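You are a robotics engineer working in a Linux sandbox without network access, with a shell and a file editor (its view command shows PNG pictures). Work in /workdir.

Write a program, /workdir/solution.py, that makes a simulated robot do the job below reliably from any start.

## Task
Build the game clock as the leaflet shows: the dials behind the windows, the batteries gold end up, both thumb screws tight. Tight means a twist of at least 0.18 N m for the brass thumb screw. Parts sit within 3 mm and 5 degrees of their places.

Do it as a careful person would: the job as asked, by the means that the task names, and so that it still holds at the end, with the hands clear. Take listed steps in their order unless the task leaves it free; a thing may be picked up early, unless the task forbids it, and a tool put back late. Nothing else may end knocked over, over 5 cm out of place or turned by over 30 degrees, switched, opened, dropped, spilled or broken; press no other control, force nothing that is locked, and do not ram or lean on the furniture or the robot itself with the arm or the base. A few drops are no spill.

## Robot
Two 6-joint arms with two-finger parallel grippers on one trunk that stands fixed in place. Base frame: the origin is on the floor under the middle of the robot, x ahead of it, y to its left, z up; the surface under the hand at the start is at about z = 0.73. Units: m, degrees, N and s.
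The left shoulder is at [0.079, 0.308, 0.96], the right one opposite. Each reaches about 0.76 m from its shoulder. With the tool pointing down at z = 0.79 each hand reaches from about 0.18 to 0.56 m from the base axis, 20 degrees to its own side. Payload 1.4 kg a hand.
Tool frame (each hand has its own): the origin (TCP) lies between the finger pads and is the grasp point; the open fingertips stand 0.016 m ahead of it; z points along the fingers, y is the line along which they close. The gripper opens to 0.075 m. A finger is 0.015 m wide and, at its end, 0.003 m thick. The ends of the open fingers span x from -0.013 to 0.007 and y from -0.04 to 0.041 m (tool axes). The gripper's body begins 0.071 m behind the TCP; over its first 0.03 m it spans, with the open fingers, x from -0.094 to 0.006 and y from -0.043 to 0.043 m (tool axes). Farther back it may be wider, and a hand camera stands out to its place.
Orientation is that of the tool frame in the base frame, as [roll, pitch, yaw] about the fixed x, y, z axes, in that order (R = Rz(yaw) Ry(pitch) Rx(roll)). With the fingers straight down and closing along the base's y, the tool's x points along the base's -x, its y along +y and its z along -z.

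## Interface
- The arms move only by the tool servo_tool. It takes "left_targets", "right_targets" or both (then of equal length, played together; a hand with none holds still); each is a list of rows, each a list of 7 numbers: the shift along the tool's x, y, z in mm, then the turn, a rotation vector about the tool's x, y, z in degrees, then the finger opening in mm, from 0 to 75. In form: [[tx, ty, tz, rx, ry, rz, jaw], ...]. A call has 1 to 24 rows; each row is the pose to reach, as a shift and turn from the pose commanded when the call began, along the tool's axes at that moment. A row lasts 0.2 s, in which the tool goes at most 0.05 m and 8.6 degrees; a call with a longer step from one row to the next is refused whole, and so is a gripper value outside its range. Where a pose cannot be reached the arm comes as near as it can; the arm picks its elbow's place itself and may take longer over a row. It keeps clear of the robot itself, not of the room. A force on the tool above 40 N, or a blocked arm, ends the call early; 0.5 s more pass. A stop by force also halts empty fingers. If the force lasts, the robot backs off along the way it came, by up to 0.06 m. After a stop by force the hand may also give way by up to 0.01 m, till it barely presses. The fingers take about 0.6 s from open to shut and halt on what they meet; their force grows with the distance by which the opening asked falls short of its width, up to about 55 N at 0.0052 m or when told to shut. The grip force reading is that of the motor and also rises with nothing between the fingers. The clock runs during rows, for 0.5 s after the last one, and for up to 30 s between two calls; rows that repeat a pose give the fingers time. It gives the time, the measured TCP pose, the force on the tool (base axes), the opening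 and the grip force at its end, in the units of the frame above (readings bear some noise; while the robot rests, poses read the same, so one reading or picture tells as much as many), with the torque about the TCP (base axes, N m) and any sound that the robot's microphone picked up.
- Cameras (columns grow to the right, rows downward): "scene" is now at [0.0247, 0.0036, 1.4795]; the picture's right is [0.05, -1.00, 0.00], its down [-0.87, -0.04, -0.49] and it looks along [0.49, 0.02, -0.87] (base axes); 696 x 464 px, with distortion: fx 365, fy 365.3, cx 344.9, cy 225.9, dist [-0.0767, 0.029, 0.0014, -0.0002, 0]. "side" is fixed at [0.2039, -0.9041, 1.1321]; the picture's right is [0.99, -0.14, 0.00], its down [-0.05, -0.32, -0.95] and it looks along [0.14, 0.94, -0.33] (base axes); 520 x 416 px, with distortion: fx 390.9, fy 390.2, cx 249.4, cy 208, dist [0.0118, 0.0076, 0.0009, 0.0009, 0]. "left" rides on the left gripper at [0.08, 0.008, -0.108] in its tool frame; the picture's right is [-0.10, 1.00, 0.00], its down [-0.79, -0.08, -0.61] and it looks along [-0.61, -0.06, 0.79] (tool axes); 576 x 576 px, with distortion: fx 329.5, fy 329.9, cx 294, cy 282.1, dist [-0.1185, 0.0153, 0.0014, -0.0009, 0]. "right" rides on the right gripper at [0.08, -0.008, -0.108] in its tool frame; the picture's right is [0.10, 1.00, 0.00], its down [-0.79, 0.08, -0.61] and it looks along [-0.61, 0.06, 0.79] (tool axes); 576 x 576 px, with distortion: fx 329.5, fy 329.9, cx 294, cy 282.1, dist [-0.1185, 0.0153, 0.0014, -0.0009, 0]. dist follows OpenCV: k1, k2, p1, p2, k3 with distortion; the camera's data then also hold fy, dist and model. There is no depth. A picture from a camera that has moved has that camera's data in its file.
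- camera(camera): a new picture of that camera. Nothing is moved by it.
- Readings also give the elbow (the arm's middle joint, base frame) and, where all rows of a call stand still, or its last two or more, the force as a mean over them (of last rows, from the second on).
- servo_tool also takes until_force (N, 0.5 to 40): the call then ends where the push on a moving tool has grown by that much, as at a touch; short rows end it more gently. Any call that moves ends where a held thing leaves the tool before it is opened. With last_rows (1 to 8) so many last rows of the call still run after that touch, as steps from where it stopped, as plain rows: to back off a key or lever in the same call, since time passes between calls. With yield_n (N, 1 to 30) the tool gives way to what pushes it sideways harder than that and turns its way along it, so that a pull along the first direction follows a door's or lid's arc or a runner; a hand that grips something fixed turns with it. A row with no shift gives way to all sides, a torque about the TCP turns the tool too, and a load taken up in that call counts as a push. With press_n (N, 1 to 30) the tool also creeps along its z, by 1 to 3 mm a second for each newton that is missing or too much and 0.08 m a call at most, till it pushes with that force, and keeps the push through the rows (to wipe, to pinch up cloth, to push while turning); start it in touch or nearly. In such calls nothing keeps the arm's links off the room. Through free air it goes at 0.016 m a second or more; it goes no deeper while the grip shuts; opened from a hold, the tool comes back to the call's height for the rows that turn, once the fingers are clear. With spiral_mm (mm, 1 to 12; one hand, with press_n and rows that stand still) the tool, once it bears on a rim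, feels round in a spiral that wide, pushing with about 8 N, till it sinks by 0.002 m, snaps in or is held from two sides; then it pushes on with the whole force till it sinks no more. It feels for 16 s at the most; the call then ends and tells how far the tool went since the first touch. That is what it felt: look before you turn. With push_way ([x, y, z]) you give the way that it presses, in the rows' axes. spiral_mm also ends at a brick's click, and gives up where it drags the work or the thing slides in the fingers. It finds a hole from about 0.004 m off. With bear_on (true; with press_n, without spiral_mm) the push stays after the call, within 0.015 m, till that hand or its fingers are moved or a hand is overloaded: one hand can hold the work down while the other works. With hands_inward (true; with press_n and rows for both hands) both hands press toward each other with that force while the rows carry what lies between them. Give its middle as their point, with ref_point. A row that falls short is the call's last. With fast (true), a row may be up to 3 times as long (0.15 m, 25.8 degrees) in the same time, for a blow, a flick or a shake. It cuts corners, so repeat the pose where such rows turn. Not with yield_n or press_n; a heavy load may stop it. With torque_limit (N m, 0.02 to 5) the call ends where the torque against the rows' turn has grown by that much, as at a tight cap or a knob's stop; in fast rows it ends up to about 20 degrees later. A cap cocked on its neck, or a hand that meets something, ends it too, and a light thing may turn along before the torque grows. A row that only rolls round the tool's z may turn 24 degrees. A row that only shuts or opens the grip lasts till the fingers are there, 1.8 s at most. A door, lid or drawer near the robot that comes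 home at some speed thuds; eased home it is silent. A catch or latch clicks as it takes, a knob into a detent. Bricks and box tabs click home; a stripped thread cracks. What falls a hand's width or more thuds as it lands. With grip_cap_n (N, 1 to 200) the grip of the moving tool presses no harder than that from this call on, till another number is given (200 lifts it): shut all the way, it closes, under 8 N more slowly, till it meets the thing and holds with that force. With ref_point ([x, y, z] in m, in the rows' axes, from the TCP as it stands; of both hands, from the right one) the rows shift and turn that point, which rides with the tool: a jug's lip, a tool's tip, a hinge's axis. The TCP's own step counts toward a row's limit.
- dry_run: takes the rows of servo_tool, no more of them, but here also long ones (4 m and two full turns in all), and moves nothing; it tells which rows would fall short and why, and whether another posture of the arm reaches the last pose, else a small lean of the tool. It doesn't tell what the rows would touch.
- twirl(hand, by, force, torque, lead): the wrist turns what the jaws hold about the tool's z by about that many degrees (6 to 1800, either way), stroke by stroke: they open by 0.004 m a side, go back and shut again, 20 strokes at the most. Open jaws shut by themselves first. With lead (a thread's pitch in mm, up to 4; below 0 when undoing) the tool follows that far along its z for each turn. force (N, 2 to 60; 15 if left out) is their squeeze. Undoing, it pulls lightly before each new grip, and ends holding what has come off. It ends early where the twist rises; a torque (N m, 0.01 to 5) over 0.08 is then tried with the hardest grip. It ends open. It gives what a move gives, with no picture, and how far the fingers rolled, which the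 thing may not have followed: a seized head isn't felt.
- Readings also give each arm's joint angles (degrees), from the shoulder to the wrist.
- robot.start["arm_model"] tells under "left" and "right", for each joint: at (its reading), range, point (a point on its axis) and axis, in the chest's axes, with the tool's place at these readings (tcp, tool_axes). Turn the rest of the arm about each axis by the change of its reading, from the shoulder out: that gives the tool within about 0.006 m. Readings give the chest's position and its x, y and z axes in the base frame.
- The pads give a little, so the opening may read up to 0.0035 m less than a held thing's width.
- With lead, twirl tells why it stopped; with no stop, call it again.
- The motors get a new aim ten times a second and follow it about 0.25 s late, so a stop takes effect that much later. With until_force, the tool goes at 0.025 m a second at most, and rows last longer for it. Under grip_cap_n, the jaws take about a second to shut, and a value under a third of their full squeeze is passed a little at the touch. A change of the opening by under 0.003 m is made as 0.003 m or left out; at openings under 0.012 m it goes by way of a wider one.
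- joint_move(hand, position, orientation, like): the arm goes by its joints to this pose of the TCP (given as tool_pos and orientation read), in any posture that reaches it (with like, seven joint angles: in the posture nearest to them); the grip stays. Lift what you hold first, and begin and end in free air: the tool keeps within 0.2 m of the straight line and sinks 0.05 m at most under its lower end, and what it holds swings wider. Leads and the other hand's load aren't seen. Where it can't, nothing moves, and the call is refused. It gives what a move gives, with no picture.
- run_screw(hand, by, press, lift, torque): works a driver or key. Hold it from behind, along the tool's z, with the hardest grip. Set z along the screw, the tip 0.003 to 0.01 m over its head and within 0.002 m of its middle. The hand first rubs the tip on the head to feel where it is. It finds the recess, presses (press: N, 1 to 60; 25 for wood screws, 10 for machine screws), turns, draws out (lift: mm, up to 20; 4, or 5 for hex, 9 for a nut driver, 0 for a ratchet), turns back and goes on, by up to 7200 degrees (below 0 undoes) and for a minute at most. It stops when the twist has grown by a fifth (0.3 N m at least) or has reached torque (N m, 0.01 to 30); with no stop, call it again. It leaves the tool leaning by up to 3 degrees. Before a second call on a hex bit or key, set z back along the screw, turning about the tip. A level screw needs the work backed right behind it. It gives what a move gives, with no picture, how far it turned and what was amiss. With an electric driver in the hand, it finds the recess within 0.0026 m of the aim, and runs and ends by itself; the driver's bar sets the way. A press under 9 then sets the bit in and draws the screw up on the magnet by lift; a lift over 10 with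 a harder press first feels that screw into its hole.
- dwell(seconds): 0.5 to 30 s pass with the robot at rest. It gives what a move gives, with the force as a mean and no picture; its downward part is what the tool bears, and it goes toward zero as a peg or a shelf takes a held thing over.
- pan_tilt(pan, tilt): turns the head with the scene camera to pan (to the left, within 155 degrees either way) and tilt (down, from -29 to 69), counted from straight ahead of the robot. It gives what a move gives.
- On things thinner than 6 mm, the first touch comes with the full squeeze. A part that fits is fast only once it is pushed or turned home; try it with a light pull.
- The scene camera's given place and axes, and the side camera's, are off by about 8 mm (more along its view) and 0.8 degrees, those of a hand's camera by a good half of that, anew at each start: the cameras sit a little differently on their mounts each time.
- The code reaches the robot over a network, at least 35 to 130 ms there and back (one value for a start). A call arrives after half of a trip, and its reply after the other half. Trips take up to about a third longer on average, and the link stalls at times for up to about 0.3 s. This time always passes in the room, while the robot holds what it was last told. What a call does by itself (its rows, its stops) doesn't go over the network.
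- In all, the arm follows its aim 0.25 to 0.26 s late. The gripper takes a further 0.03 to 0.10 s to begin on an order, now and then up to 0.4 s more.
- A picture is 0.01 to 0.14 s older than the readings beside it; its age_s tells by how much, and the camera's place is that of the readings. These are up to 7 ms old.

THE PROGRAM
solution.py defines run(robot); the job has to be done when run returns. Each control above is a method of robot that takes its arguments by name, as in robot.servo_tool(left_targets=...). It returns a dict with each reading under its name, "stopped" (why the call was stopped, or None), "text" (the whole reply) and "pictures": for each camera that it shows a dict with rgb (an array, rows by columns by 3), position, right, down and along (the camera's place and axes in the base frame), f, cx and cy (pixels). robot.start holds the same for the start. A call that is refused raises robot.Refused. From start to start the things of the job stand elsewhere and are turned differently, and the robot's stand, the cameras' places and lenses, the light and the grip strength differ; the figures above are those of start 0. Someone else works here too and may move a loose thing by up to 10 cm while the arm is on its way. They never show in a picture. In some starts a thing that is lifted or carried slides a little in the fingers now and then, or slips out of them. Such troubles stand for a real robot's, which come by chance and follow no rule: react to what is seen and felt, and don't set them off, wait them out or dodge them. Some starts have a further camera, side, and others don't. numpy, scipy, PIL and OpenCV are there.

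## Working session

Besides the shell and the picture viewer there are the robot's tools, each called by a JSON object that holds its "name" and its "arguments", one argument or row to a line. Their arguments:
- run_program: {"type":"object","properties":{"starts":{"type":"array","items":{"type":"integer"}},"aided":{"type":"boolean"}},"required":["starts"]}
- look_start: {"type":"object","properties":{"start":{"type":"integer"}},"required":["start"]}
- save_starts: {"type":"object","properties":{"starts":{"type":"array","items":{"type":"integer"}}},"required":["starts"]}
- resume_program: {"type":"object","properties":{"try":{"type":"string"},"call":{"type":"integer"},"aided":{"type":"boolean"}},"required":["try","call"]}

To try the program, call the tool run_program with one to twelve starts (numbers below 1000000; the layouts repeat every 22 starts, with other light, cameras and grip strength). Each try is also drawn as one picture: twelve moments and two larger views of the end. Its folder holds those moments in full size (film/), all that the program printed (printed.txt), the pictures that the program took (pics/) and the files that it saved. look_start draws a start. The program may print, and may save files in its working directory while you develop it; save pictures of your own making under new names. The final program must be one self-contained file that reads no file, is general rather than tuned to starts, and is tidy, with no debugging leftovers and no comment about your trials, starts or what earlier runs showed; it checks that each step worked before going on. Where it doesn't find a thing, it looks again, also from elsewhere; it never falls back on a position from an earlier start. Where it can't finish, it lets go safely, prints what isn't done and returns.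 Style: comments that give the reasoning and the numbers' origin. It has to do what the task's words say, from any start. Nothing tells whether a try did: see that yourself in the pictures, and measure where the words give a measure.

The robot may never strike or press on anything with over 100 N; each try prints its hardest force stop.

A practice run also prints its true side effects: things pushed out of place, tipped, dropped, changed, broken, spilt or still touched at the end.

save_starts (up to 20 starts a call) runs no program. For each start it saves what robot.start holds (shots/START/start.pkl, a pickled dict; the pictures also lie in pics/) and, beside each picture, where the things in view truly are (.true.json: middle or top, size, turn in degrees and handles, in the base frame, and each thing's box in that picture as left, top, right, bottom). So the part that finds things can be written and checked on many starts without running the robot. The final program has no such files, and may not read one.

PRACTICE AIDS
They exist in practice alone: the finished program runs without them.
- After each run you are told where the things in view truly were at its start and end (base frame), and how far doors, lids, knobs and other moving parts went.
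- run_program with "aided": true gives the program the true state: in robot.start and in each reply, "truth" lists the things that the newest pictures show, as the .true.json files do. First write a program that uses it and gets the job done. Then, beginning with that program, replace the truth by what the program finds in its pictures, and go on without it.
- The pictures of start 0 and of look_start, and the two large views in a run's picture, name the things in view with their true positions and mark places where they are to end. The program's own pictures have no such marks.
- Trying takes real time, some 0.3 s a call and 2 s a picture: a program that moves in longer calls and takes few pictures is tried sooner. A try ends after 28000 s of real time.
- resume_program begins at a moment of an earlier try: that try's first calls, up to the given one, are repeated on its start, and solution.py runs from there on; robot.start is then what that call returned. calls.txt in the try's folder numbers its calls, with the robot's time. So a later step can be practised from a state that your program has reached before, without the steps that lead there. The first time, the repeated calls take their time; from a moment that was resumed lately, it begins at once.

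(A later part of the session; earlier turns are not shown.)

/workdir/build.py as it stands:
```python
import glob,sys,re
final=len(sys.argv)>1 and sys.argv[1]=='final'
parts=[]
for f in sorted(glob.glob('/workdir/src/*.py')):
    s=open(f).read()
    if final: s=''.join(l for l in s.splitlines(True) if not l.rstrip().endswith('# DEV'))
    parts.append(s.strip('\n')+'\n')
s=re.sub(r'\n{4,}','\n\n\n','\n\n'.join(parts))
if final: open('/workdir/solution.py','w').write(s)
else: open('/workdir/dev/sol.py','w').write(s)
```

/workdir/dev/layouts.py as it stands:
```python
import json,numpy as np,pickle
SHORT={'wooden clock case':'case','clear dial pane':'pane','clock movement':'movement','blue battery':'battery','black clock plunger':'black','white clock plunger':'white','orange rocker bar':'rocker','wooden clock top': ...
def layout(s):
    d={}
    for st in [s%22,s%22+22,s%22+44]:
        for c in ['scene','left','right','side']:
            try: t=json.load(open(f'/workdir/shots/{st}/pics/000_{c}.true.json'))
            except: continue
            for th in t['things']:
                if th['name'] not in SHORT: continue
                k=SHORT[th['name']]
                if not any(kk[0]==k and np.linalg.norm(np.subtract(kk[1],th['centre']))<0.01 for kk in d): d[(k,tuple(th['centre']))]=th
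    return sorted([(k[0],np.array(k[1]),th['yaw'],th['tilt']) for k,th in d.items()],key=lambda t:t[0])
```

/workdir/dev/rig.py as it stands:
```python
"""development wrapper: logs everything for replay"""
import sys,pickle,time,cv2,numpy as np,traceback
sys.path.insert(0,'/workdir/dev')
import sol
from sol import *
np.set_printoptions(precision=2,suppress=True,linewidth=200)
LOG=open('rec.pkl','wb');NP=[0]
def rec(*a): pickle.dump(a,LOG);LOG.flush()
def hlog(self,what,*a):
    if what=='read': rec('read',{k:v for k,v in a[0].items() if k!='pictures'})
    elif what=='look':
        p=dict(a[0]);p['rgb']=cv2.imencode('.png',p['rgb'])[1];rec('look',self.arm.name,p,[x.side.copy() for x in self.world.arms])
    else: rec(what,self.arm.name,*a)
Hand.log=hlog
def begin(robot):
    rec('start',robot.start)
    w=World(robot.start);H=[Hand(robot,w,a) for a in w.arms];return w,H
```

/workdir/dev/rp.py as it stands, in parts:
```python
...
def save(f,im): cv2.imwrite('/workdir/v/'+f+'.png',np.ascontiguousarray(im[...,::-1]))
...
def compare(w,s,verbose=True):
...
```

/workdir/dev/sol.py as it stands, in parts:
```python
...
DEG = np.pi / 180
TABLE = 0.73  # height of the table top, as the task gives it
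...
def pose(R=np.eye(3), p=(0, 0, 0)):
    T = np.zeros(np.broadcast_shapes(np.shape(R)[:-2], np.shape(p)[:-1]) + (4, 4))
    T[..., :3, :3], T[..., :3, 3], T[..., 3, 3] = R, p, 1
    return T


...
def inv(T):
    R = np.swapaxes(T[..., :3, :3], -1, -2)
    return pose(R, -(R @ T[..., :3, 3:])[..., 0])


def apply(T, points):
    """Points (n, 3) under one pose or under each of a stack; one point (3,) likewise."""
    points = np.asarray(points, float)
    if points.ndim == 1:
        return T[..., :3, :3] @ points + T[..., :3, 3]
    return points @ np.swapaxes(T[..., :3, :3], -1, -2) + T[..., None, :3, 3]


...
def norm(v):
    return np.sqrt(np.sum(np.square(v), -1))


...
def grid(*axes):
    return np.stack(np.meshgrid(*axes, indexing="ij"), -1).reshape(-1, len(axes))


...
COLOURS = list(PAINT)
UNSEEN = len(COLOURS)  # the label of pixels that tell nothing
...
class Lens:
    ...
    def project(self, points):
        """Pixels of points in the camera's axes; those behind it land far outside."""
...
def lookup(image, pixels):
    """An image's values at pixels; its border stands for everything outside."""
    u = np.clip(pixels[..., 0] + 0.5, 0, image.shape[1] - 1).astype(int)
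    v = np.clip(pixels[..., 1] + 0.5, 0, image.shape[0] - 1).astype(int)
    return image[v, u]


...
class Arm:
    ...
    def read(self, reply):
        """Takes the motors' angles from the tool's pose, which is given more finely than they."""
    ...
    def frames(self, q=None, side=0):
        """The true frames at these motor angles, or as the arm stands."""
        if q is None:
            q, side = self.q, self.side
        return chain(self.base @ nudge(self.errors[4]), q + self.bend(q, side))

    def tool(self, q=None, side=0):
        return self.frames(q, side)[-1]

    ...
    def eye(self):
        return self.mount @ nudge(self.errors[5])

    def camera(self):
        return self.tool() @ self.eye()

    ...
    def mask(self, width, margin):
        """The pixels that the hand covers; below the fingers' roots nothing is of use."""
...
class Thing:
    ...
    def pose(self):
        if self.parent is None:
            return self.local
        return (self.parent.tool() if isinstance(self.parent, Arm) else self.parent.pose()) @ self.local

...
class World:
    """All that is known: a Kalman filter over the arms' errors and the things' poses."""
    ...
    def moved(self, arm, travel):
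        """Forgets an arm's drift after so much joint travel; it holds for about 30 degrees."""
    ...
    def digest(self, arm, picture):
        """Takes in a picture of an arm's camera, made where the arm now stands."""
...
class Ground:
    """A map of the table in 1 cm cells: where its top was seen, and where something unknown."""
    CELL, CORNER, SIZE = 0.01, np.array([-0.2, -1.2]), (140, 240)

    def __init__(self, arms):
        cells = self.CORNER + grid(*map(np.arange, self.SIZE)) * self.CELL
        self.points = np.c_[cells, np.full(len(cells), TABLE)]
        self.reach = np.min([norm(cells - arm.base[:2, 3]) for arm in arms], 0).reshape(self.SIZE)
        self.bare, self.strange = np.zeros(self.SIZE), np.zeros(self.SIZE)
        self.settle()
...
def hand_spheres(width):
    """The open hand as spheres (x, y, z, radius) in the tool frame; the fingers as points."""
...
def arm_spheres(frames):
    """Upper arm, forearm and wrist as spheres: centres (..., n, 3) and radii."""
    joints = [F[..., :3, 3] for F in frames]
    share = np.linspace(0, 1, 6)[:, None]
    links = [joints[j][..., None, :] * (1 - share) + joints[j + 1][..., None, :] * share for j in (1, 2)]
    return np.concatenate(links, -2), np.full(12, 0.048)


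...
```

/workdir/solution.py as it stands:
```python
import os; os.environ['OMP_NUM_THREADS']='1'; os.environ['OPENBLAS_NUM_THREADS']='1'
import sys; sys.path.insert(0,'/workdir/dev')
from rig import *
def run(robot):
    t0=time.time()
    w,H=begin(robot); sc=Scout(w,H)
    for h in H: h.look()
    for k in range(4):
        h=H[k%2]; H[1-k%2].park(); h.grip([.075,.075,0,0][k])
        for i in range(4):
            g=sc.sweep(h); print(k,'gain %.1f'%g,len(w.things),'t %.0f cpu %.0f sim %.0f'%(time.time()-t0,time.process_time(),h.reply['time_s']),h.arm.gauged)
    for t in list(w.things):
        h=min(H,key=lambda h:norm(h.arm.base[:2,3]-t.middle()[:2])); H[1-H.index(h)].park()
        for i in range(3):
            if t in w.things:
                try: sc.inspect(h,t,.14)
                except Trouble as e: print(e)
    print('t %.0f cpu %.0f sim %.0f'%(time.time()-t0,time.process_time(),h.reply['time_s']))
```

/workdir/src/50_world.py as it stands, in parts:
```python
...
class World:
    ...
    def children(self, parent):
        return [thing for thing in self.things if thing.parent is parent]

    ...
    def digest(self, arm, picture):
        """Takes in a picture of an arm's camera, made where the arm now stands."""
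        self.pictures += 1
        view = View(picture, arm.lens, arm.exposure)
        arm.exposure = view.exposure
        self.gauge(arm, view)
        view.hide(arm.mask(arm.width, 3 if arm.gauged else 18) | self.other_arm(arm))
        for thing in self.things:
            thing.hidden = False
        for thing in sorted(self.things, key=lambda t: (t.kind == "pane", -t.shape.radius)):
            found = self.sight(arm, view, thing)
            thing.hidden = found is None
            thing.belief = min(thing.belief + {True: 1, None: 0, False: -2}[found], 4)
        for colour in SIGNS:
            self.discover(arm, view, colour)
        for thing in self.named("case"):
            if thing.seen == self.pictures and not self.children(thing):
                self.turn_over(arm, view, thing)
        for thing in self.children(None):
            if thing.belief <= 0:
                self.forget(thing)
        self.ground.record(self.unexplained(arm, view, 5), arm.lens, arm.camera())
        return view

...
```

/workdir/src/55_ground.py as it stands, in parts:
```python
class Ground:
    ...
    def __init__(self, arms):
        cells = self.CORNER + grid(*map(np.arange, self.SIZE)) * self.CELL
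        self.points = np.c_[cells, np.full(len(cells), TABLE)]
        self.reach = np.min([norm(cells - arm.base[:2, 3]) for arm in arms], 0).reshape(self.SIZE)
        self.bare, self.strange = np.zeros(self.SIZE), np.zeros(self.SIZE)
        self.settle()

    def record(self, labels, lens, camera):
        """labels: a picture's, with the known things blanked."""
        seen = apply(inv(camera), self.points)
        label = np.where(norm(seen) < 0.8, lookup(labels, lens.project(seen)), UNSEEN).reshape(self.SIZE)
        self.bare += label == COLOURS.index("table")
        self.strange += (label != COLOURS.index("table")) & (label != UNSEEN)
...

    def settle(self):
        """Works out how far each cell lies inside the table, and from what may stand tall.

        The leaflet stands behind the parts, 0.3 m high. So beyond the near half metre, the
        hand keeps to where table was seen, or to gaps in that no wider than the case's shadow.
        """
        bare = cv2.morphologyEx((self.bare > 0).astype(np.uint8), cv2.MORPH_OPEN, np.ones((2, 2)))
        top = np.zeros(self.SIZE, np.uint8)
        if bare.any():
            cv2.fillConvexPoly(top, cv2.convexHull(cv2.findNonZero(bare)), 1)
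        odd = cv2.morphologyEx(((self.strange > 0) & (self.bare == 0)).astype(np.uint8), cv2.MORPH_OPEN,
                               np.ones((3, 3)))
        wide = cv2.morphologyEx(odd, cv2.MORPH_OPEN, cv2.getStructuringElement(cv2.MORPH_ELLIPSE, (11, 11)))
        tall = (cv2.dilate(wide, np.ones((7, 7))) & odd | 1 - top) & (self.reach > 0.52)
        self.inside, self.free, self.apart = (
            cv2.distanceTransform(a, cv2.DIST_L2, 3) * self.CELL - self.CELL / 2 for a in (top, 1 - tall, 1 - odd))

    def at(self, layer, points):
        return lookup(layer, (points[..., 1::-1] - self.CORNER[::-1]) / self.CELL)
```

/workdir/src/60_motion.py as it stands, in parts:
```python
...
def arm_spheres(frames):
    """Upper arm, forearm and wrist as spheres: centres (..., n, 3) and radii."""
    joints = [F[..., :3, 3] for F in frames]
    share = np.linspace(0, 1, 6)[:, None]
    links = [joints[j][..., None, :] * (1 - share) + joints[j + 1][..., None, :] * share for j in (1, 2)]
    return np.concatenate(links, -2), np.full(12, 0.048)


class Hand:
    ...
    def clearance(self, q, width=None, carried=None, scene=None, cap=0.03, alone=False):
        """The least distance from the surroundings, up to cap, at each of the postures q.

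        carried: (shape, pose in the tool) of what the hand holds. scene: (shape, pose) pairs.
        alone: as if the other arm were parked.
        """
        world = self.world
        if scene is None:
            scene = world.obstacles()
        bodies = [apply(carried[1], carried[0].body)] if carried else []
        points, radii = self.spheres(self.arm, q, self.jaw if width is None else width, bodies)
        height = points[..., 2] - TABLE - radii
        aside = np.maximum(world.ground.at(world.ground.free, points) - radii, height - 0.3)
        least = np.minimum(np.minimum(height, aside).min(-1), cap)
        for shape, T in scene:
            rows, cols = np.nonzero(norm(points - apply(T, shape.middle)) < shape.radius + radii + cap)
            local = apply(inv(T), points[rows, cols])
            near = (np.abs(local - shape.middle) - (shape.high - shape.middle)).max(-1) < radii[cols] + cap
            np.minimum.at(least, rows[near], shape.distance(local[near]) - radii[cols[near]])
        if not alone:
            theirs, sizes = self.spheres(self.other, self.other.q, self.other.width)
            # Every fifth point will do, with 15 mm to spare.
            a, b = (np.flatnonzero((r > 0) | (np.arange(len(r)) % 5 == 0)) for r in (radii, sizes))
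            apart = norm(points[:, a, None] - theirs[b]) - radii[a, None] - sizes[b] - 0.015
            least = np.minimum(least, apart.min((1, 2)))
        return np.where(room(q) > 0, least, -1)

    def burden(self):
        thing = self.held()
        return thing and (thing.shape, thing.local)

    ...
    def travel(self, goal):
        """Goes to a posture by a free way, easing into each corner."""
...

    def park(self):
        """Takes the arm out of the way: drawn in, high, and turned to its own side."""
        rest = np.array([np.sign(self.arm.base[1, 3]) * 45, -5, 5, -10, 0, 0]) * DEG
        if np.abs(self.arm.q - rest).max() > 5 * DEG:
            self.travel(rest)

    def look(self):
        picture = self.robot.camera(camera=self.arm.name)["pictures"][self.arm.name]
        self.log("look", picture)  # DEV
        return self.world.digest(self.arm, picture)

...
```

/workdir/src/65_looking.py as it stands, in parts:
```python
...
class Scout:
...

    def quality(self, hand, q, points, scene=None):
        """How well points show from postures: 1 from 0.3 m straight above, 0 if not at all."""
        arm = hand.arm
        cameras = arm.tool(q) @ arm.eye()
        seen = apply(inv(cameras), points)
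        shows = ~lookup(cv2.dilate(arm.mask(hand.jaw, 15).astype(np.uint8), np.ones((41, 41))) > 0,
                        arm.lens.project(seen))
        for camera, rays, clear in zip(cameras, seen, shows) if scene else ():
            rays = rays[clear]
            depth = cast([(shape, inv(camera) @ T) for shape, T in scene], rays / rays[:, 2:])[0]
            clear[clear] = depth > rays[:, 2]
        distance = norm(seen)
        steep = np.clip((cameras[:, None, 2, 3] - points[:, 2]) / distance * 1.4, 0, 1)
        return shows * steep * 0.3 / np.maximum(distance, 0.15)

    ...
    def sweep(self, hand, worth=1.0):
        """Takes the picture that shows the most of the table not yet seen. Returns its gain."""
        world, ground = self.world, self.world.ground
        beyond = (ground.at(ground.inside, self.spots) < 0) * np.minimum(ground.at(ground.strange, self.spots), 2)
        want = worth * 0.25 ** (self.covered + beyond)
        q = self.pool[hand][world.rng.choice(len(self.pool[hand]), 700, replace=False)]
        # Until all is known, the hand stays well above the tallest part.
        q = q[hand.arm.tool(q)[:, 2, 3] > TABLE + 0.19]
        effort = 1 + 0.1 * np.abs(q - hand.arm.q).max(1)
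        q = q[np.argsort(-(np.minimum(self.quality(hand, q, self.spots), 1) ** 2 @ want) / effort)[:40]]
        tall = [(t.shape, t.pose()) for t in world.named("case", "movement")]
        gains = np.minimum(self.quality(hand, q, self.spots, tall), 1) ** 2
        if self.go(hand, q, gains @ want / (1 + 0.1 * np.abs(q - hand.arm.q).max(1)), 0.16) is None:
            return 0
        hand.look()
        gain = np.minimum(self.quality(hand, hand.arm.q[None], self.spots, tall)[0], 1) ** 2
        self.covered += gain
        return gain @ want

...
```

{"name": "run_program", "arguments": {
  "starts": [4,1,7]
}}

```text
start 4: the program crashed; ended at 35 s after 14 calls; force stops 0; side effects: none; picture: runs/012_start4/film.png
truly, at the start (base frame, m): wooden clock case middle [0.49, 0.108, 0.782], turned -91.0 degrees; clear dial pane middle [0.512, 0.359, 0.778], turned -95.0 degrees; clock movement middle [0.32, 0.229, 0.768], turned -27.0 degrees; blue battery middle [0.249, 0.305, 0.755], turned -123.0 degrees; black clock plunger middle [0.581, 0.224, 0.75], turned -90.0 degrees; clock movement middle [0.589, -0.026, 0.768], turned -131.0 degrees; blue battery middle [0.56, 0.104, 0.755], turned -31.0 degrees; white clock plunger middle [0.401, -0.19, 0.75], turned 169.0 degrees; orange rocker bar middle [0.277, 0.084, 0.734], turned 117.0 degrees; wooden clock top middle [0.509, -0.229, 0.745], turned -90.0 degrees; brass thumb screw middle [0.405, 0.265, 0.739], turned 79.0 degrees; brass thumb screw middle [0.605, -0.164, 0.739], turned -30.0 degrees; rocker rest middle [0.345, 0.07, 0.736], turned -90.0 degrees; small parts holder middle [0.31, -0.23, 0.741], turned -90.0 degrees; small parts holder middle [0.31, 0.37, 0.741],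 turned -90.0 degrees; pane holder middle [0.513, 0.359, 0.74], turned -95.0 degrees
truly, at the end (base frame, m): wooden clock case middle [0.49, 0.108, 0.782], turned -91.0 degrees; clear dial pane middle [0.512, 0.359, 0.778], turned -95.0 degrees; clock movement middle [0.32, 0.229, 0.768], turned -27.0 degrees; blue battery middle [0.249, 0.305, 0.755], turned -123.0 degrees; black clock plunger middle [0.581, 0.224, 0.75], turned -90.0 degrees; clock movement middle [0.589, -0.026, 0.768], turned -131.0 degrees; blue battery middle [0.56, 0.104, 0.755], turned -31.0 degrees; white clock plunger middle [0.401, -0.19, 0.75], turned 169.0 degrees; orange rocker bar middle [0.277, 0.084, 0.734], turned 117.0 degrees; wooden clock top middle [0.509, -0.229, 0.745], turned -90.0 degrees; brass thumb screw middle [0.405, 0.265, 0.739], turned 79.0 degrees; brass thumb screw middle [0.605, -0.164, 0.739], turned -30.0 degrees; small parts holder middle [0.31, 0.37, 0.741], turned -90.0 degrees; small parts holder middle [0.31, -0.23, 0.741], turned -90.0 degrees; pane holder middle [0.513, 0.359, 0.74], turned -95.0 degrees
0 gain 99.4 12 t 10 cpu 3 sim 12 []
0 gain 100.0 11 t 15 cpu 4 sim 18 []
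0 gain 86.2 11 t 19 cpu 5 sim 24 []
Traceback (most recent call last):
  File "solution.py", line 11, in run
    g=sc.sweep(h); print(k,'gain %.1f'%g,len(w.things),'t %.0f cpu %.0f sim %.0f'%(time.time()-t0,time.process_time(),h.reply['time_s']),h.arm.gauged)
  File "/workdir/dev/sol.py", line 1356, in sweep
    if self.go(hand, q, gains @ want / (1 + 0.1 * np.abs(q - hand.arm.q).max(1)), 0.16) is None:
       ~~~~~~~^^^^^^^^^^^^^^^^^^^^^^^^^^^^^^^^^^^^^^^^^^^^^^^^^^^^^^^^^^^^^^^^^^^^^^^^^
  File "/workdir/dev/sol.py", line 1340, in go
    hand.travel(q[i])
    ~~~~~~~~~~~^^^^^^
  File "/workdir/dev/sol.py", line 1274, in travel
    if np.abs(self.follow(path[1:])).max() > 4 * DEG:
              ~~~~~~~~~~~^^^^^^^^^^
  File "/workdir/dev/sol.py", line 1193, in follow
    self.send(list(aims) + [aims[-1]])
    ~~~~~~~~~^^^^^^^^^^^^^^^^^^^^^^^^^
  File "/workdir/dev/sol.py", line 1178, in send
    raise Trouble(f"the {self.arm.name} arm was stopped: {reason}")
sol.Trouble: the left arm was stopped: stopped in row 15 (left hand): the arm was blocked; the commanded pose is now the measured one

start 1: the program crashed; ended at 64 s after 27 calls; force stops 0; side effects: none; picture: runs/012_start1/film.png
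truly, at the start (base frame, m): wooden clock case middle [0.631, -0.053, 0.782], turned -97.0 degrees; clear dial pane middle [0.535, 0.236, 0.778], turned -95.0 degrees; clock movement middle [0.46, 0.304, 0.768], turned -105.0 degrees; blue battery middle [0.471, 0.049, 0.755], turned -71.0 degrees; black clock plunger middle [0.447, 0.503, 0.75], turned 54.0 degrees; clock movement middle [0.439, -0.462, 0.768], turned 77.0 degrees; blue battery middle [0.348, -0.138, 0.755], turned -77.0 degrees; white clock plunger middle [0.491, -0.012, 0.75], turned -121.0 degrees; orange rocker bar middle [0.54, -0.303, 0.734], turned -114.0 degrees; wooden clock top middle [0.669, -0.347, 0.745], turned -92.0 degrees; brass thumb screw middle [0.326, 0.119, 0.739], turned 149.0 degrees; brass thumb screw middle [0.4, -0.156, 0.739], turned -175.0 degrees; small parts holder middle [0.36, 0.27, 0.741], turned -90.0 degrees; small parts holder middle [0.36, -0.33, 0.741], turned -90.0 degrees; rocker rest middle [0.395, -0.03, 0.736], turned -90.0 degrees; pane holder middle [0.536, 0.236, 0.74], turned -95.0 degrees
truly, at the end (base frame, m): wooden clock case middle [0.631, -0.053, 0.782], turned -97.0 degrees; clear dial pane middle [0.535, 0.236, 0.778], turned -95.0 degrees; clock movement middle [0.46, 0.304, 0.768], turned -105.0 degrees; blue battery middle [0.471, 0.049, 0.755], turned -71.0 degrees; black clock plunger middle [0.447, 0.503, 0.75], turned 54.0 degrees; clock movement middle [0.439, -0.462, 0.768], turned 77.0 degrees; blue battery middle [0.348, -0.138, 0.755], turned -77.0 degrees; white clock plunger middle [0.491, -0.012, 0.75], turned -121.0 degrees; orange rocker bar middle [0.54, -0.303, 0.734], turned -114.0 degrees; wooden clock top middle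 [0.669, -0.347, 0.745], turned -92.0 degrees; brass thumb screw middle [0.326, 0.119, 0.739], turned 149.0 degrees; brass thumb screw middle [0.4, -0.156, 0.739], turned -175.0 degrees; small parts holder middle [0.36, -0.33, 0.741], turned -90.0 degrees; small parts holder middle [0.36, 0.27, 0.741], turned -90.0 degrees
0 gain 93.9 11 t 9 cpu 3 sim 10 []
0 gain 103.2 9 t 15 cpu 4 sim 18 []
0 gain 77.6 10 t 19 cpu 5 sim 24 []
0 gain 77.0 11 t 22 cpu 5 sim 29 []
1 gain 85.4 13 t 27 cpu 6 sim 37 []
1 gain 56.5 13 t 31 cpu 7 sim 40 []
1 gain 60.7 14 t 36 cpu 9 sim 47 []
1 gain 50.6 14 t 40 cpu 9 sim 52 []
Traceback (most recent call last):
  File "solution.py", line 11, in run
    g=sc.sweep(h); print(k,'gain %.1f'%g,len(w.things),'t %.0f cpu %.0f sim %.0f'%(time.time()-t0,time.process_time(),h.reply['time_s']),h.arm.gauged)
  File "/workdir/dev/sol.py", line 1356, in sweep
    if self.go(hand, q, gains @ want / (1 + 0.1 * np.abs(q - hand.arm.q).max(1)), 0.16) is None:
       ~~~~~~~^^^^^^^^^^^^^^^^^^^^^^^^^^^^^^^^^^^^^^^^^^^^^^^^^^^^^^^^^^^^^^^^^^^^^^^^^
  File "/workdir/dev/sol.py", line 1340, in go
    hand.travel(q[i])
    ~~~~~~~~~~~^^^^^^
  File "/workdir/dev/sol.py", line 1274, in travel
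    if np.abs(self.follow(path[1:])).max() > 4 * DEG:
              ~~~~~~~~~~~^^^^^^^^^^
  File "/workdir/dev/sol.py", line 1193, in follow
    self.send(list(aims) + [aims[-1]])
    ~~~~~~~~~^^^^^^^^^^^^^^^^^^^^^^^^^
  File "/workdir/dev/sol.py", line 1178, in send
    raise Trouble(f"the {self.arm.name} arm was stopped: {reason}")
sol.Trouble: the left arm was stopped: stopped in row 12 (left hand): the arm was blocked (forearm on something outside); the commanded pose is now the measured one

start 7: the program crashed; ended at 15 s after 9 calls; force stops 0; side effects: none; picture: runs/012_start7/film.png
truly, at the start (base frame, m): wooden clock case middle [0.502, -0.073, 0.782], turned 88.0 degrees; clear dial pane middle [0.601, 0.165, 0.778], turned -100.0 degrees; clock movement middle [0.502, 0.143, 0.768], turned -144.0 degrees; blue battery middle [0.5, 0.205, 0.755], turned 158.0 degrees; black clock plunger middle [0.249, 0.252, 0.75], turned 102.0 degrees; clock movement middle [0.417, -0.492, 0.768], turned -155.0 degrees; blue battery middle [0.325, -0.211, 0.755], turned -165.0 degrees; white clock plunger middle [0.553, -0.225, 0.75], turned -8.0 degrees; orange rocker bar middle [0.38, -0.021, 0.744], turned -8.0 degrees; wooden clock top middle [0.558, -0.342, 0.745], turned 17.0 degrees; brass thumb screw middle [0.296, 0.046, 0.739], turned 63.0 degrees; brass thumb screw middle [0.372, -0.261, 0.739], turned -131.0 degrees; small parts holder middle [0.31, -0.38, 0.741], turned -90.0 degrees; rocker rest middle [0.374, 0.028, 0.736], turned -75.0 degrees; small parts holder middle [0.31, 0.22, 0.741], turned -90.0 degrees; pane holder middle [0.601, 0.165, 0.74], turned -100.0 degrees
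truly, at the end (base frame, m): wooden clock case middle [0.502, -0.073, 0.782], turned 88.0 degrees; clear dial pane middle [0.601, 0.165, 0.778], turned -100.0 degrees; clock movement middle [0.502, 0.143, 0.768], turned -144.0 degrees; blue battery middle [0.5, 0.205, 0.755], turned 158.0 degrees; black clock plunger middle [0.249, 0.252, 0.75], turned 102.0 degrees; clock movement middle [0.417, -0.492, 0.768], turned -155.0 degrees; blue battery middle [0.325, -0.211, 0.755], turned -165.0 degrees; white clock plunger middle [0.553, -0.225, 0.75], turned -8.0 degrees; orange rocker bar middle [0.38, -0.021, 0.744], turned -8.0 degrees; wooden clock top middle [0.558, -0.342, 0.745], turned 17.0 degrees; brass thumb screw middle [0.296, 0.046, 0.739], turned 63.0 degrees; brass thumb screw middle [0.372, -0.261, 0.739], turned -131.0 degrees; small parts holder middle [0.31, 0.22, 0.741], turned -90.0 degrees; small parts holder middle [0.31, -0.38, 0.741], turned -90.0 degrees; pane holder middle [0.601, 0.165, 0.74], turned -100.0 degrees; rocker rest middle [0.374, 0.028, 0.736], turned -75.0 degrees
0 gain 102.5 11 t 9 cpu 4 sim 8 []
Traceback (most recent call last):
  File "solution.py", line 11, in run
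    g=sc.sweep(h); print(k,'gain %.1f'%g,len(w.things),'t %.0f cpu %.0f sim %.0f'%(time.time()-t0,time.process_time(),h.reply['time_s']),h.arm.gauged)
  File "/workdir/dev/sol.py", line 1356, in sweep
    if self.go(hand, q, gains @ want / (1 + 0.1 * np.abs(q - hand.arm.q).max(1)), 0.16) is None:
       ~~~~~~~^^^^^^^^^^^^^^^^^^^^^^^^^^^^^^^^^^^^^^^^^^^^^^^^^^^^^^^^^^^^^^^^^^^^^^^^^
  File "/workdir/dev/sol.py", line 1340, in go
    hand.travel(q[i])
    ~~~~~~~~~~~^^^^^^
  File "/workdir/dev/sol.py", line 1274, in travel
    if np.abs(self.follow(path[1:])).max() > 4 * DEG:
              ~~~~~~~~~~~^^^^^^^^^^
  File "/workdir/dev/sol.py", line 1193, in follow
    self.send(list(aims) + [aims[-1]])
    ~~~~~~~~~^^^^^^^^^^^^^^^^^^^^^^^^^
  File "/workdir/dev/sol.py", line 1178, in send
    raise Trouble(f"the {self.arm.name} arm was stopped: {reason}")
sol.Trouble: the left arm was stopped: stopped in row 24 (left hand): the arm was blocked (forearm on something outside); the commanded pose is now the measured one
```

```bash
cd /workdir; cat > dev/rr.py <<'E'
"""reading rec.pkl"""
import pickle,glob
def load(run):
    d=glob.glob(f'/workdir/runs/{run}*')[0];f=open(d+'/rec.pkl','rb');L=[]
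    while True:
        try: L.append(pickle.load(f))
        except (EOFError,pickle.UnpicklingError): return L
E
cd dev; cat > /tmp/a.py <<'E'
import sys; sys.path.insert(0,'/workdir/dev')
from rr import *
for s in (4,1,7):
    L=load(f'012_start{s}')
    R=[x[1] for x in L if x[0]=='read']
    for r in R[-4:]: print(s,r['time_s'],r['left_tool_pos'],r['left_joint angles'],r['left_elbow'],r['left_contact_force'],r['stopped'])
E
python /tmp/a.py; ls ../runs/012_start7 ../runs/012_start7/film
```

```text
4 24.0 [0.299, -0.1297, 0.9392] [58.1, 33.9, 0.0, 71.3, 51.9, 94.2, 55.9] [0.1481, 0.158, 1.1791] [-0.9, 4.1, -1.7] None
4 30.8 [0.4753, 0.3074, 1.0251] [-8.7, 17.6, 0.0, 76.7, 68.5, 85.7, 80.1] [0.1589, 0.3149, 1.212] [2.8, 0.0, 0.6] None
4 34.2 [0.2966, 0.6085, 0.971] [-63.4, 12.1, 0.0, 97.2, 58.9, 79.1, 101.1] [0.0939, 0.367, 1.218] [-0.6, 0.3, 0.5] stopped in row 15 (left hand): the arm was blocked; the commanded pose is now the measured one
4 35.0 [0.2968, 0.6083, 0.971] [-63.4, 12.1, 0.0, 97.2, 58.9, 79.1, 101.1] [0.0939, 0.367, 1.218] [0.4, 0.1, 0.7] None
1 58.3 [0.2298, 0.4703, 1.0424] [-45.1, -5.4, 0.0, 94.5, 80.2, 90.0, 0.0] [0.0571, 0.2961, 1.2229] [1.0, 0.4, -0.5] None
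1 60.0 [0.229, 0.4699, 1.0428] [-45.3, -5.5, 0.0, 94.5, 80.4, 89.7, -0.4] [0.056, 0.296, 1.2229] [-0.5, -1.7, -2.3] None
1 63.0 [0.2748, 0.4596, 1.0372] [-50.9, -3.2, 0.0, 96.6, 76.2, 75.6, 35.4] [0.0631, 0.304, 1.2239] [0.1, -4.1, -0.1] stopped in row 12 (left hand): the arm was blocked (forearm on something outside); the commanded pose is now the measured one
1 63.9 [0.2753, 0.4588, 1.0375] [-50.7, -3.2, 0.0, 96.6, 76.3, 75.6, 35.5] [0.0631, 0.304, 1.2239] [0.4, -0.4, -1.1] None
7 6.4 [0.2616, 0.0794, 0.9869] [41.8, 12.2, 0.0, 89.4, 77.8, 89.8, 41.6] [0.1169, 0.2489, 1.2181] [-0.3, 0.3, 0.0] None
7 8.2 [0.3095, 0.058, 0.9963] [42.0, 15.8, 0.0, 81.9, 73.0, 94.7, 37.5] [0.1278, 0.2378, 1.2141] [-3.7, 3.7, -1.3] None
7 14.3 [0.4466, 0.3882, 0.9636] [-29.4, 26.0, 0.0, 84.4, 67.6, 63.6, 72.4] [0.1792, 0.3659, 1.197] [5.9, -15.1, -0.7] stopped in row 24 (left hand): the arm was blocked (forearm on something outside); the commanded pose is now the measured one
7 15.1 [0.4455, 0.3809, 0.9634] [-28.1, 25.8, 0.0, 84.4, 68.0, 64.3, 72.0] [0.1791, 0.3639, 1.198] [-0.1, -2.5, -0.8] None
../runs/012_start7:
calls.txt
film
film.png
pics
printed.txt
rec.pkl
solution.py

../runs/012_start7/film:
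00_0s.png
01_0s.png
02_6s.png
03_6s.png
04_6s.png
05_6s.png
06_14s.png
07_14s.png
08_14s.png
09_14s.png
10_15s.png
11_15s.png
```

View /workdir/runs/012_start7/film.png

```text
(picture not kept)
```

```bash
cd /workdir/dev; cat > /tmp/a.py <<'E'
import sys; sys.path.insert(0,'/workdir/dev')
from rr import *
from sol import *
np.set_printoptions(precision=3,suppress=True,linewidth=200)
for s in (4,1,7):
    L=load(f'012_start{s}')
    w=World(L[0][1]);a=w.arms[0]
    def ext():
        F=a.frames();c,r=arm_spheres(F);h=hand_spheres(a.width);p=apply(F[-1],h[:,:3]);return (c[:,1]+r).max(),(p[:,1]+h[:,3]).max()
    print('start',ext())
    for x in L:
        if x[0]=='read' and x[1]['stopped']: a.read(x[1]);print(s,ext())
import json
for s in range(22):
    S=pickle.load(open(f'/workdir/shots/{s}/start.pkl','rb'));w=World(S);a=w.arms[0]
    from layouts import layout
    H=[c for k,c,y,t in layout(s) if k=='holder']
    print(s,np.array(ext()),np.mean(H,0)[1]+.6,max(c[1] for k,c,y,t in layout(s)),a.q/DEG)
E
python /tmp/a.py
```

```text
start (np.float64(0.33882309885996376), np.float64(0.21900201331043004))
4 (np.float64(0.6401760841980371), np.float64(0.6858645225088379))
start (np.float64(0.4668116711175688), np.float64(0.4824552291722413))
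1 (np.float64(0.5450489071261021), np.float64(0.5632743448580125))
start (np.float64(0.334644172839385), np.float64(0.14248731909671858))
7 (np.float64(0.5364895543536189), np.float64(0.5316569617805602))
0 [0.462 0.478] 0.57 0.451 [ 22.262   6.449   1.161  -7.556   0.669 -21.964]
1 [0.467 0.482] 0.57 0.503 [ 23.41    5.827   7.715 -13.317   0.748 -23.111]
2 [0.342 0.271] 0.62 0.387 [-16.04   13.155  -1.61  -11.724   0.467  15.94 ]
3 [0.348 0.356] 0.8699999999999999 0.57 [-1.394 -5.015 11.034 -6.53  -0.489  1.294]
4 [0.339 0.219] 0.6699999999999999 0.37 [-27.313   9.105   3.689 -12.924   0.404  27.213]
5 [0.519 0.535] 0.72 0.594 [ 35.546   4.807   8.421 -13.155   0.919 -36.05 ]
6 [0.338 0.205] 0.72 0.42 [-28.921  11.713   0.207 -12.32    0.105  28.72 ]
7 [0.335 0.142] 0.52 0.252 [-41.897  12.219  -0.593 -12.182  -0.175  41.596]
8 [0.345 0.312] 0.7549999999999999 0.641 [ -9.651   4.421   8.636 -13.451  -0.542   9.551]
9 [0.481 0.497] 0.6659999999999999 0.443 [ 26.551   5.327   8.016 -13.651   0.851 -26.254]
10 [0.334 0.127] 0.52 0.32 [-43.282  15.73  -10.591  -5.538  -0.722  42.986]
11 [0.536 0.552] 0.77 0.665 [ 39.395   5.087   8.38  -13.675   0.732 -39.098]
12 [0.345 0.319] 0.72 0.568 [ -8.878   3.299   9.795 -13.459   0.258   8.678]
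13 [0.339 0.222] 0.6699999999999999 0.391 [-26.731   8.309   4.427 -12.735  -0.447  26.531]
14 [0.343 0.274] 0.62 0.513 [-15.511  12.443  -0.574 -12.211  -0.113  15.411]
15 [0.35  0.364] 0.8699999999999999 0.607 [  0.349   3.591   9.501 -13.387  -0.404  -0.749]
16 [0.343 0.275] 0.82 0.625 [-15.608  12.471  -0.676 -12.004   0.369  15.409]
17 [0.471 0.486] 0.57 0.423 [ 24.301   5.649   8.002 -13.44    0.752 -24.102]
18 [0.335 0.138] 0.52 0.334 [-42.314  13.869  -8.187  -5.992   0.551  42.213]
19 [0.473 0.489] 0.46599999999999997 0.276 [ 24.853   5.989   1.05   -6.883   0.621 -24.554]
20 [0.484 0.499] 0.5585 0.313 [ 26.822   6.254   7.02  -13.542   0.313 -26.522]
21 [0.347 0.341] 0.9199999999999999 0.76 [-4.586 -1.235  6.949 -5.945 -0.383  4.586]
```

```bash
cd /workdir; python - <<'E'
import re
def sub(f,a,b,n=1):
    s=open(f).read(); assert s.count(a)>=1,(f,a); open(f,'w').write(s.replace(a,b,n))
sub('src/55_ground.py','''        self.bare, self.strange = np.zeros(self.SIZE), np.zeros(self.SIZE)
''','''        self.bare, self.strange = np.zeros(self.SIZE), np.zeros(self.SIZE)
        # Where the arms stand at the start, and round their feet, there is no wall.
        self.stood = np.zeros(self.SIZE, bool)
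        for arm in arms:
            for centre, radius in [*zip(*arm_spheres(arm.frames())), (arm.base[:3, 3], 0.12),
                                   (arm.camera()[:3, 3], 0.02), (arm.tool()[:3, 3], 0.04)]:
                self.stood |= (norm(cells - centre[:2]) < radius).reshape(self.SIZE)
''')
s=open('src/55_ground.py').read()
i=s.index('    def settle');j=s.index('    def at(')
s=s[:i]+'''    def settle(self):
        """Works out how far each cell lies inside the table, from walls and from the unknown.

        A room is convex, so there is no wall within the hull of all that is known to be free;
        the table is taken to stand 3 cm off it. The leaflet stands behind the parts, 0.3 m
        high. So beyond the near half metre, a low hand keeps to where table was seen, or to
        gaps in that no wider than the case's shadow.
        """
        def hull(mask):
            filled = np.zeros(self.SIZE, np.uint8)
            if mask.any():
                cv2.fillConvexPoly(filled, cv2.convexHull(cv2.findNonZero(mask)), 1)
            return filled

        def opened(mask, size, form=cv2.MORPH_RECT):
            return cv2.morphologyEx(mask.astype(np.uint8), cv2.MORPH_OPEN,
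                                    cv2.getStructuringElement(form, (size, size)))

        top = hull(opened(self.bare > 0, 3))
        odd = opened((self.strange > 0) & (self.bare == 0), 3)
        wide = cv2.dilate(opened(odd & top, 11, cv2.MORPH_ELLIPSE), np.ones((7, 7))) & odd
        room = cv2.dilate(hull(top | self.stood), cv2.getStructuringElement(cv2.MORPH_ELLIPSE, (7, 7)))
        tall = (wide | 1 - cv2.dilate(top, np.ones((7, 7)))) & (self.reach > 0.52)
        self.inside, self.room, self.free, self.apart = (
            cv2.distanceTransform(a, cv2.DIST_L2, 5) * self.CELL - self.CELL / 2
            for a in (top, room, 1 - tall, 1 - odd))

'''+s[j:]
open('src/55_ground.py','w').write(s)
sub('src/60_motion.py','''        least = np.minimum(np.minimum(height, aside).min(-1), cap)
''','''        walls = world.ground.at(world.ground.room, points) - radii
        least = np.minimum(np.min([height, aside, walls], (0, 2)), cap)
''')
sub('src/60_motion.py','np.full(12, 0.048)','np.tile(np.linspace(0.048, 0.056, 6), 2)')
s=open('src/60_motion.py').read()
i=s.index('    def park');j=s.index('    def look')
s=s[:i]+'''    def park(self):
        """Takes the arm out of the way: drawn in, high, and as far to its side as there is room."""
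        rests = np.array([(np.sign(self.arm.base[1, 3]) * aside, -15, 5, 0, 0, 0)
                          for aside in (45, 30, 15, 0)]) * DEG
        rest = rests[np.argmax(self.clearance(rests, carried=self.burden(), alone=True) > 0.025)]
        if np.abs(self.arm.q - rest).max() > 5 * DEG:
            self.travel(rest)

'''+s[j:]
open('src/60_motion.py','w').write(s)
sub('src/65_looking.py','''    def quality(self''','''    def postures(self, hand):
        """Those of the pool that keep wrist and camera off the walls."""
        ground, q = self.world.ground, self.pool[hand]
        frames = hand.arm.frames(q)
        points = np.stack([frames[3], frames[-1], frames[-1] @ hand.arm.eye()])[..., :3, 3]
        return q[ground.at(ground.room, points).min(0) > 0.08]

    def quality(self''')
sub('src/65_looking.py','''        q = self.pool[hand][world.rng.choice(len(self.pool[hand]), 700, replace=False)]
        # Until all is known, the hand stays well above the tallest part.
        q = q[hand.arm.tool(q)[:, 2, 3] > TABLE + 0.19]
''','''        q = world.rng.permutation(self.postures(hand))[:1000]
        # Until all is known, the hand stays well above the tallest part.
        q = q[hand.arm.tool(q)[:, 2, 3] > TABLE + 0.19]
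''')
sub('src/65_looking.py','''        q = self.pool[hand]
        way''','''        q = self.postures(hand)
        way''')
E
cat > dev/rr.py <<'E'
"""reading and replaying rec.pkl"""
import os; os.environ['OMP_NUM_THREADS']='1'; os.environ['OPENBLAS_NUM_THREADS']='1'
import pickle,glob
from rp import *
def load(run):
    d=glob.glob(f'/workdir/runs/{run}*')[0];f=open(d+'/rec.pkl','rb');L=[]
    while True:
        try: L.append(pickle.load(f))
        except (EOFError,pickle.UnpicklingError): return L
def pic(p): return dict(p,rgb=cv2.imdecode(p['rgb'],1))
def play(run,each=None,log=False,limit=999,L=None):
    L=L or load(run);w=World(L[0][1]);n=0
    if log: w.note=lambda arm,view,t,T,*a:print('     ',t.kind,np.round(a[:4],2),a[4] and 'new')
    for x in L:
        if x[0]=='read':
            for a in w.arms: q=a.q;a.read(x[1]);w.moved(a,norm(a.q-q))
        if x[0]=='look':
            a=w.arms[x[1]=='right'];p=pic(x[2])
            for b,s in zip(w.arms,x[3]): b.side=s
            if log: print('view',n)
            v=w.digest(a,p);n+=1
            if each: each(w,a,v,p)
            if n>=limit: break
    return w
def gmap(w):
    g=w.ground;im=np.zeros(g.SIZE+(3,),np.uint8);im[g.room>0]=(60,60,60);im[g.inside>0]=(0,90,90);im[g.bare>0]=(0,160,160);im[(g.strange>0)&(g.bare==0)]+=np.uint8((90,0,0));im[g.free<0,2]=220
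    im=cv2.resize(im,None,fx=3,fy=3,interpolation=0)
    for t in w.things:
        p=(apply(t.pose(),t.shape.body)[:,1::-1]-g.CORNER[::-1])/g.CELL*3+1
        cv2.polylines(im,[cv2.convexHull(p.astype(np.int32))],True,(255,255,0))
    return np.ascontiguousarray(im[::-1,::-1])
E
python build.py; cd dev; cat > /tmp/a.py <<'E'
import sys; sys.path.insert(0,'/workdir/dev')
from rr import *
ims=[]
for s in (4,1):
    w=play(f'012_start{s}');print(compare(w,s,False));g=w.ground
    b=np.argwhere(g.inside>0)*g.CELL+g.CORNER;print(b.min(0),b.max(0));ims.append(gmap(w))
save('a',np.hstack(ims))
E
python /tmp/a.py
```

```text
['MISS battery [0.56 0.1 ]', 'MISS black plunger [0.58 0.22]', 'MISS case [0.49 0.11]', 'MISS movement [ 0.59 -0.03]', 'MISS pane [0.51 0.36]', 'screw [ -7.9 -15.3   0.5] yaw 0.0 tilt -0.2 b3', 'MISS pane holder [0.51 0.36]', 'top [ 3.7 -5.  -0.5] yaw -0.7 tilt 0.0 b1', 'FALSE holder [0.52 0.37 0.74] b3']
[ 0.22 -0.54] [0.94 0.67]
['battery [ -0.7 -18.1  -0. ] yaw 0.0 tilt 0.2 b1', 'battery [ -8.  -14.2  -0. ] yaw 0.0 tilt 0.1 b1', 'black plunger [ 4.  -4.9 -0. ] yaw 0.0 tilt 0.0 b1', 'case [-1.6 -8.6  0.9] yaw -0.8 tilt 0.0 b2', 'holder [-7.3 -5.8  0.1] yaw -0.8 tilt 0.0 b3', 'movement [ 2.9 -4.3 -0. ] yaw 0.0 tilt 0.0 b2', 'movement [-8.3 -7.  -0.1] yaw -0.8 tilt 0.1 b2', 'MISS pane [0.54 0.24]', 'rocker rest [-2.9 -5.3  0. ] yaw -1.3 tilt 0.1 b4', 'MISS rocker [ 0.54 -0.3 ]', 'screw [-5.2 -6.8  0.4] yaw 0.0 tilt 0.4 b2', 'MISS pane holder [0.54 0.24]', 'top [-5.3 -9.4 -0.5] yaw -0.5 tilt 0.0 b1', 'white plunger [-2.9 -7.1 -0. ] yaw 0.0 tilt 0.0 b1', 'FALSE holder [0.54 0.21 0.74] b3', 'FALSE movement [ 0.94 -0.06  0.76] b1']
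[ 0.27 -0.67] [0.98 0.57]
```

View /workdir/v/a.png

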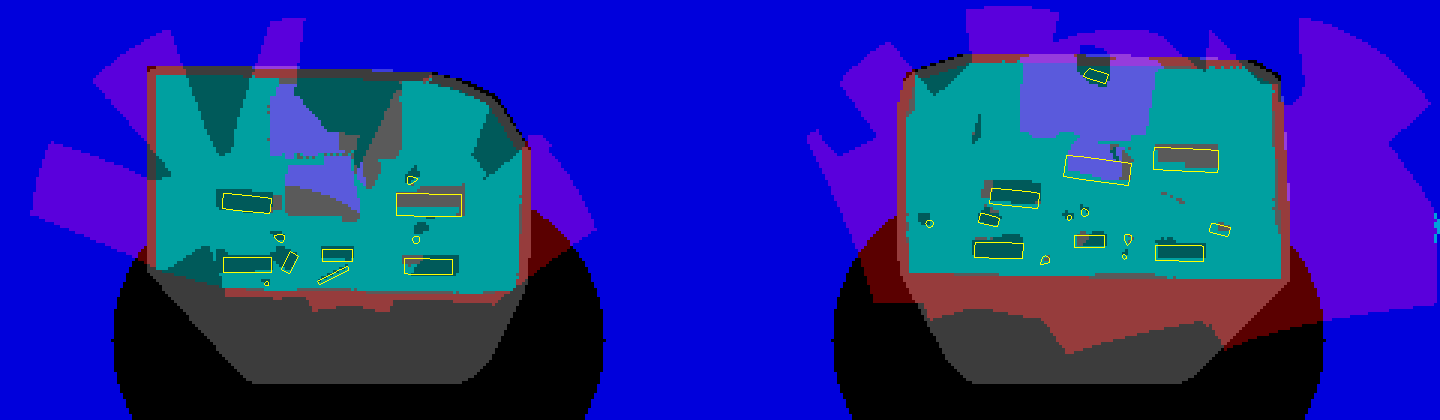

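```bash
cd /workdir; cat > dev/ed.py <<'E'
def sub(f,a,b,n=1):
    f='/workdir/src/'+f if '/' not in f else f
    s=open(f).read(); assert s.count(a)>=1,(f,a); open(f,'w').write(s.replace(a,b,n))
def between(f,a,b,new):
    """replaces from a up to (not including) b; b=None: to the end"""
    f='/workdir/src/'+f if '/' not in f else f
    s=open(f).read(); i=s.index(a); j=s.index(b,i+1) if b else len(s); open(f,'w').write(s[:i]+new+s[j:])
E
cat > src/55_ground.py <<'E'
class Ground:
    """A map of the table in 1 cm cells: where its top was seen, and where something unknown."""
    CELL, CORNER, SIZE = 0.01, np.array([-0.2, -1.2]), (140, 240)

    def __init__(self, arms):
        cells = self.CORNER + grid(*map(np.arange, self.SIZE)) * self.CELL
        self.points = np.c_[cells, np.full(len(cells), TABLE)]
        self.reach = np.min([norm(cells - arm.base[:2, 3]) for arm in arms], 0).reshape(self.SIZE)
        self.bare, self.strange, self.under = np.zeros((3, *self.SIZE), np.uint8)
        # Where the arms stand at the start, and round their feet, there is no wall.
        self.stood = np.zeros(self.SIZE, bool)
        for arm in arms:
            for centre, radius in [*zip(*arm_spheres(arm.frames())), (arm.base[:3, 3], 0.15),
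                                   (arm.camera()[:3, 3], 0.02), (arm.tool()[:3, 3], 0.04)]:
                self.stood |= (norm(cells - centre[:2]) < radius + 0.02).reshape(self.SIZE)
        self.settle()

    def record(self, labels, lens, camera, things):
        """labels: a picture's, with the known things blanked. things: those just seen."""
        seen = apply(inv(camera), self.points)
        label = np.where(norm(seen) < 0.8, lookup(labels, lens.project(seen)), UNSEEN).reshape(self.SIZE)
        self.bare |= label == COLOURS.index("table")
        self.strange += (label != COLOURS.index("table")) & (label != UNSEEN) & (self.strange < 2)
        for thing in things:
            cells = (apply(thing.pose(), thing.shape.body)[:, 1::-1] - self.CORNER[::-1]) / self.CELL
            cv2.fillConvexPoly(self.under, cv2.convexHull(cells.round().astype(np.int32)), 1)
        self.settle()

    def settle(self):
        """Works out how far each cell lies inside the table, from walls and from the unknown.

        A room is convex, so there is no wall within the hull of all that is known to be free.
        The leaflet stands behind the parts, 0.3 m high. So beyond the near half metre, a low
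        hand keeps to where table or a part was seen, or to gaps in that under 9 cm wide.
        """
        def hull(mask):
            filled = np.zeros(self.SIZE, np.uint8)
            if mask.any():
                cv2.fillConvexPoly(filled, cv2.convexHull(cv2.findNonZero(mask)), 1)
            return filled

        def opened(mask, size):
            return cv2.morphologyEx(mask.astype(np.uint8), cv2.MORPH_OPEN, np.ones((size, size)))

        top, unknown = hull(opened(self.bare, 3)), 1 - (self.bare | self.under)
        tall = cv2.dilate(opened(unknown, 9), np.ones((5, 5))) & unknown & (self.reach > 0.52)
        self.inside, self.room, self.free, self.apart = (
            cv2.distanceTransform(a, cv2.DIST_L2, 5) * self.CELL - self.CELL
            for a in (top, hull(top | self.stood), 1 - tall, 1 - opened(unknown, 3)))

    def at(self, layer, points):
        return lookup(layer, (points[..., 1::-1] - self.CORNER[::-1]) / self.CELL)
E
cd dev; python - <<'E'
from ed import *
sub('50_world.py','''arm.lens, arm.camera())
        return view''','''arm.lens, arm.camera(),
                           [t for t in self.children(None) if t.seen == self.pictures])
        return view''')
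sub('65_looking.py',"np.minimum(ground.at(ground.strange, self.spots), 2)","ground.at(ground.strange, self.spots)")
E
cd ..; python build.py; cd dev; python /tmp/a.py >/dev/null; cd ..; python - <<'E'
s=open('solution.py').read()
s=s.replace("g=sc.sweep(h); print(k,'gain %.1f'%g,len(w.things),'t %.0f cpu %.0f sim %.0f'%(time.time()-t0,time.process_time(),h.reply['time_s']),h.arm.gauged)","g=sc.sweep(h); print('%.0f'%g,end=' ')")
open('solution.py','w').write(s)
E
```

```text
(no output)
```

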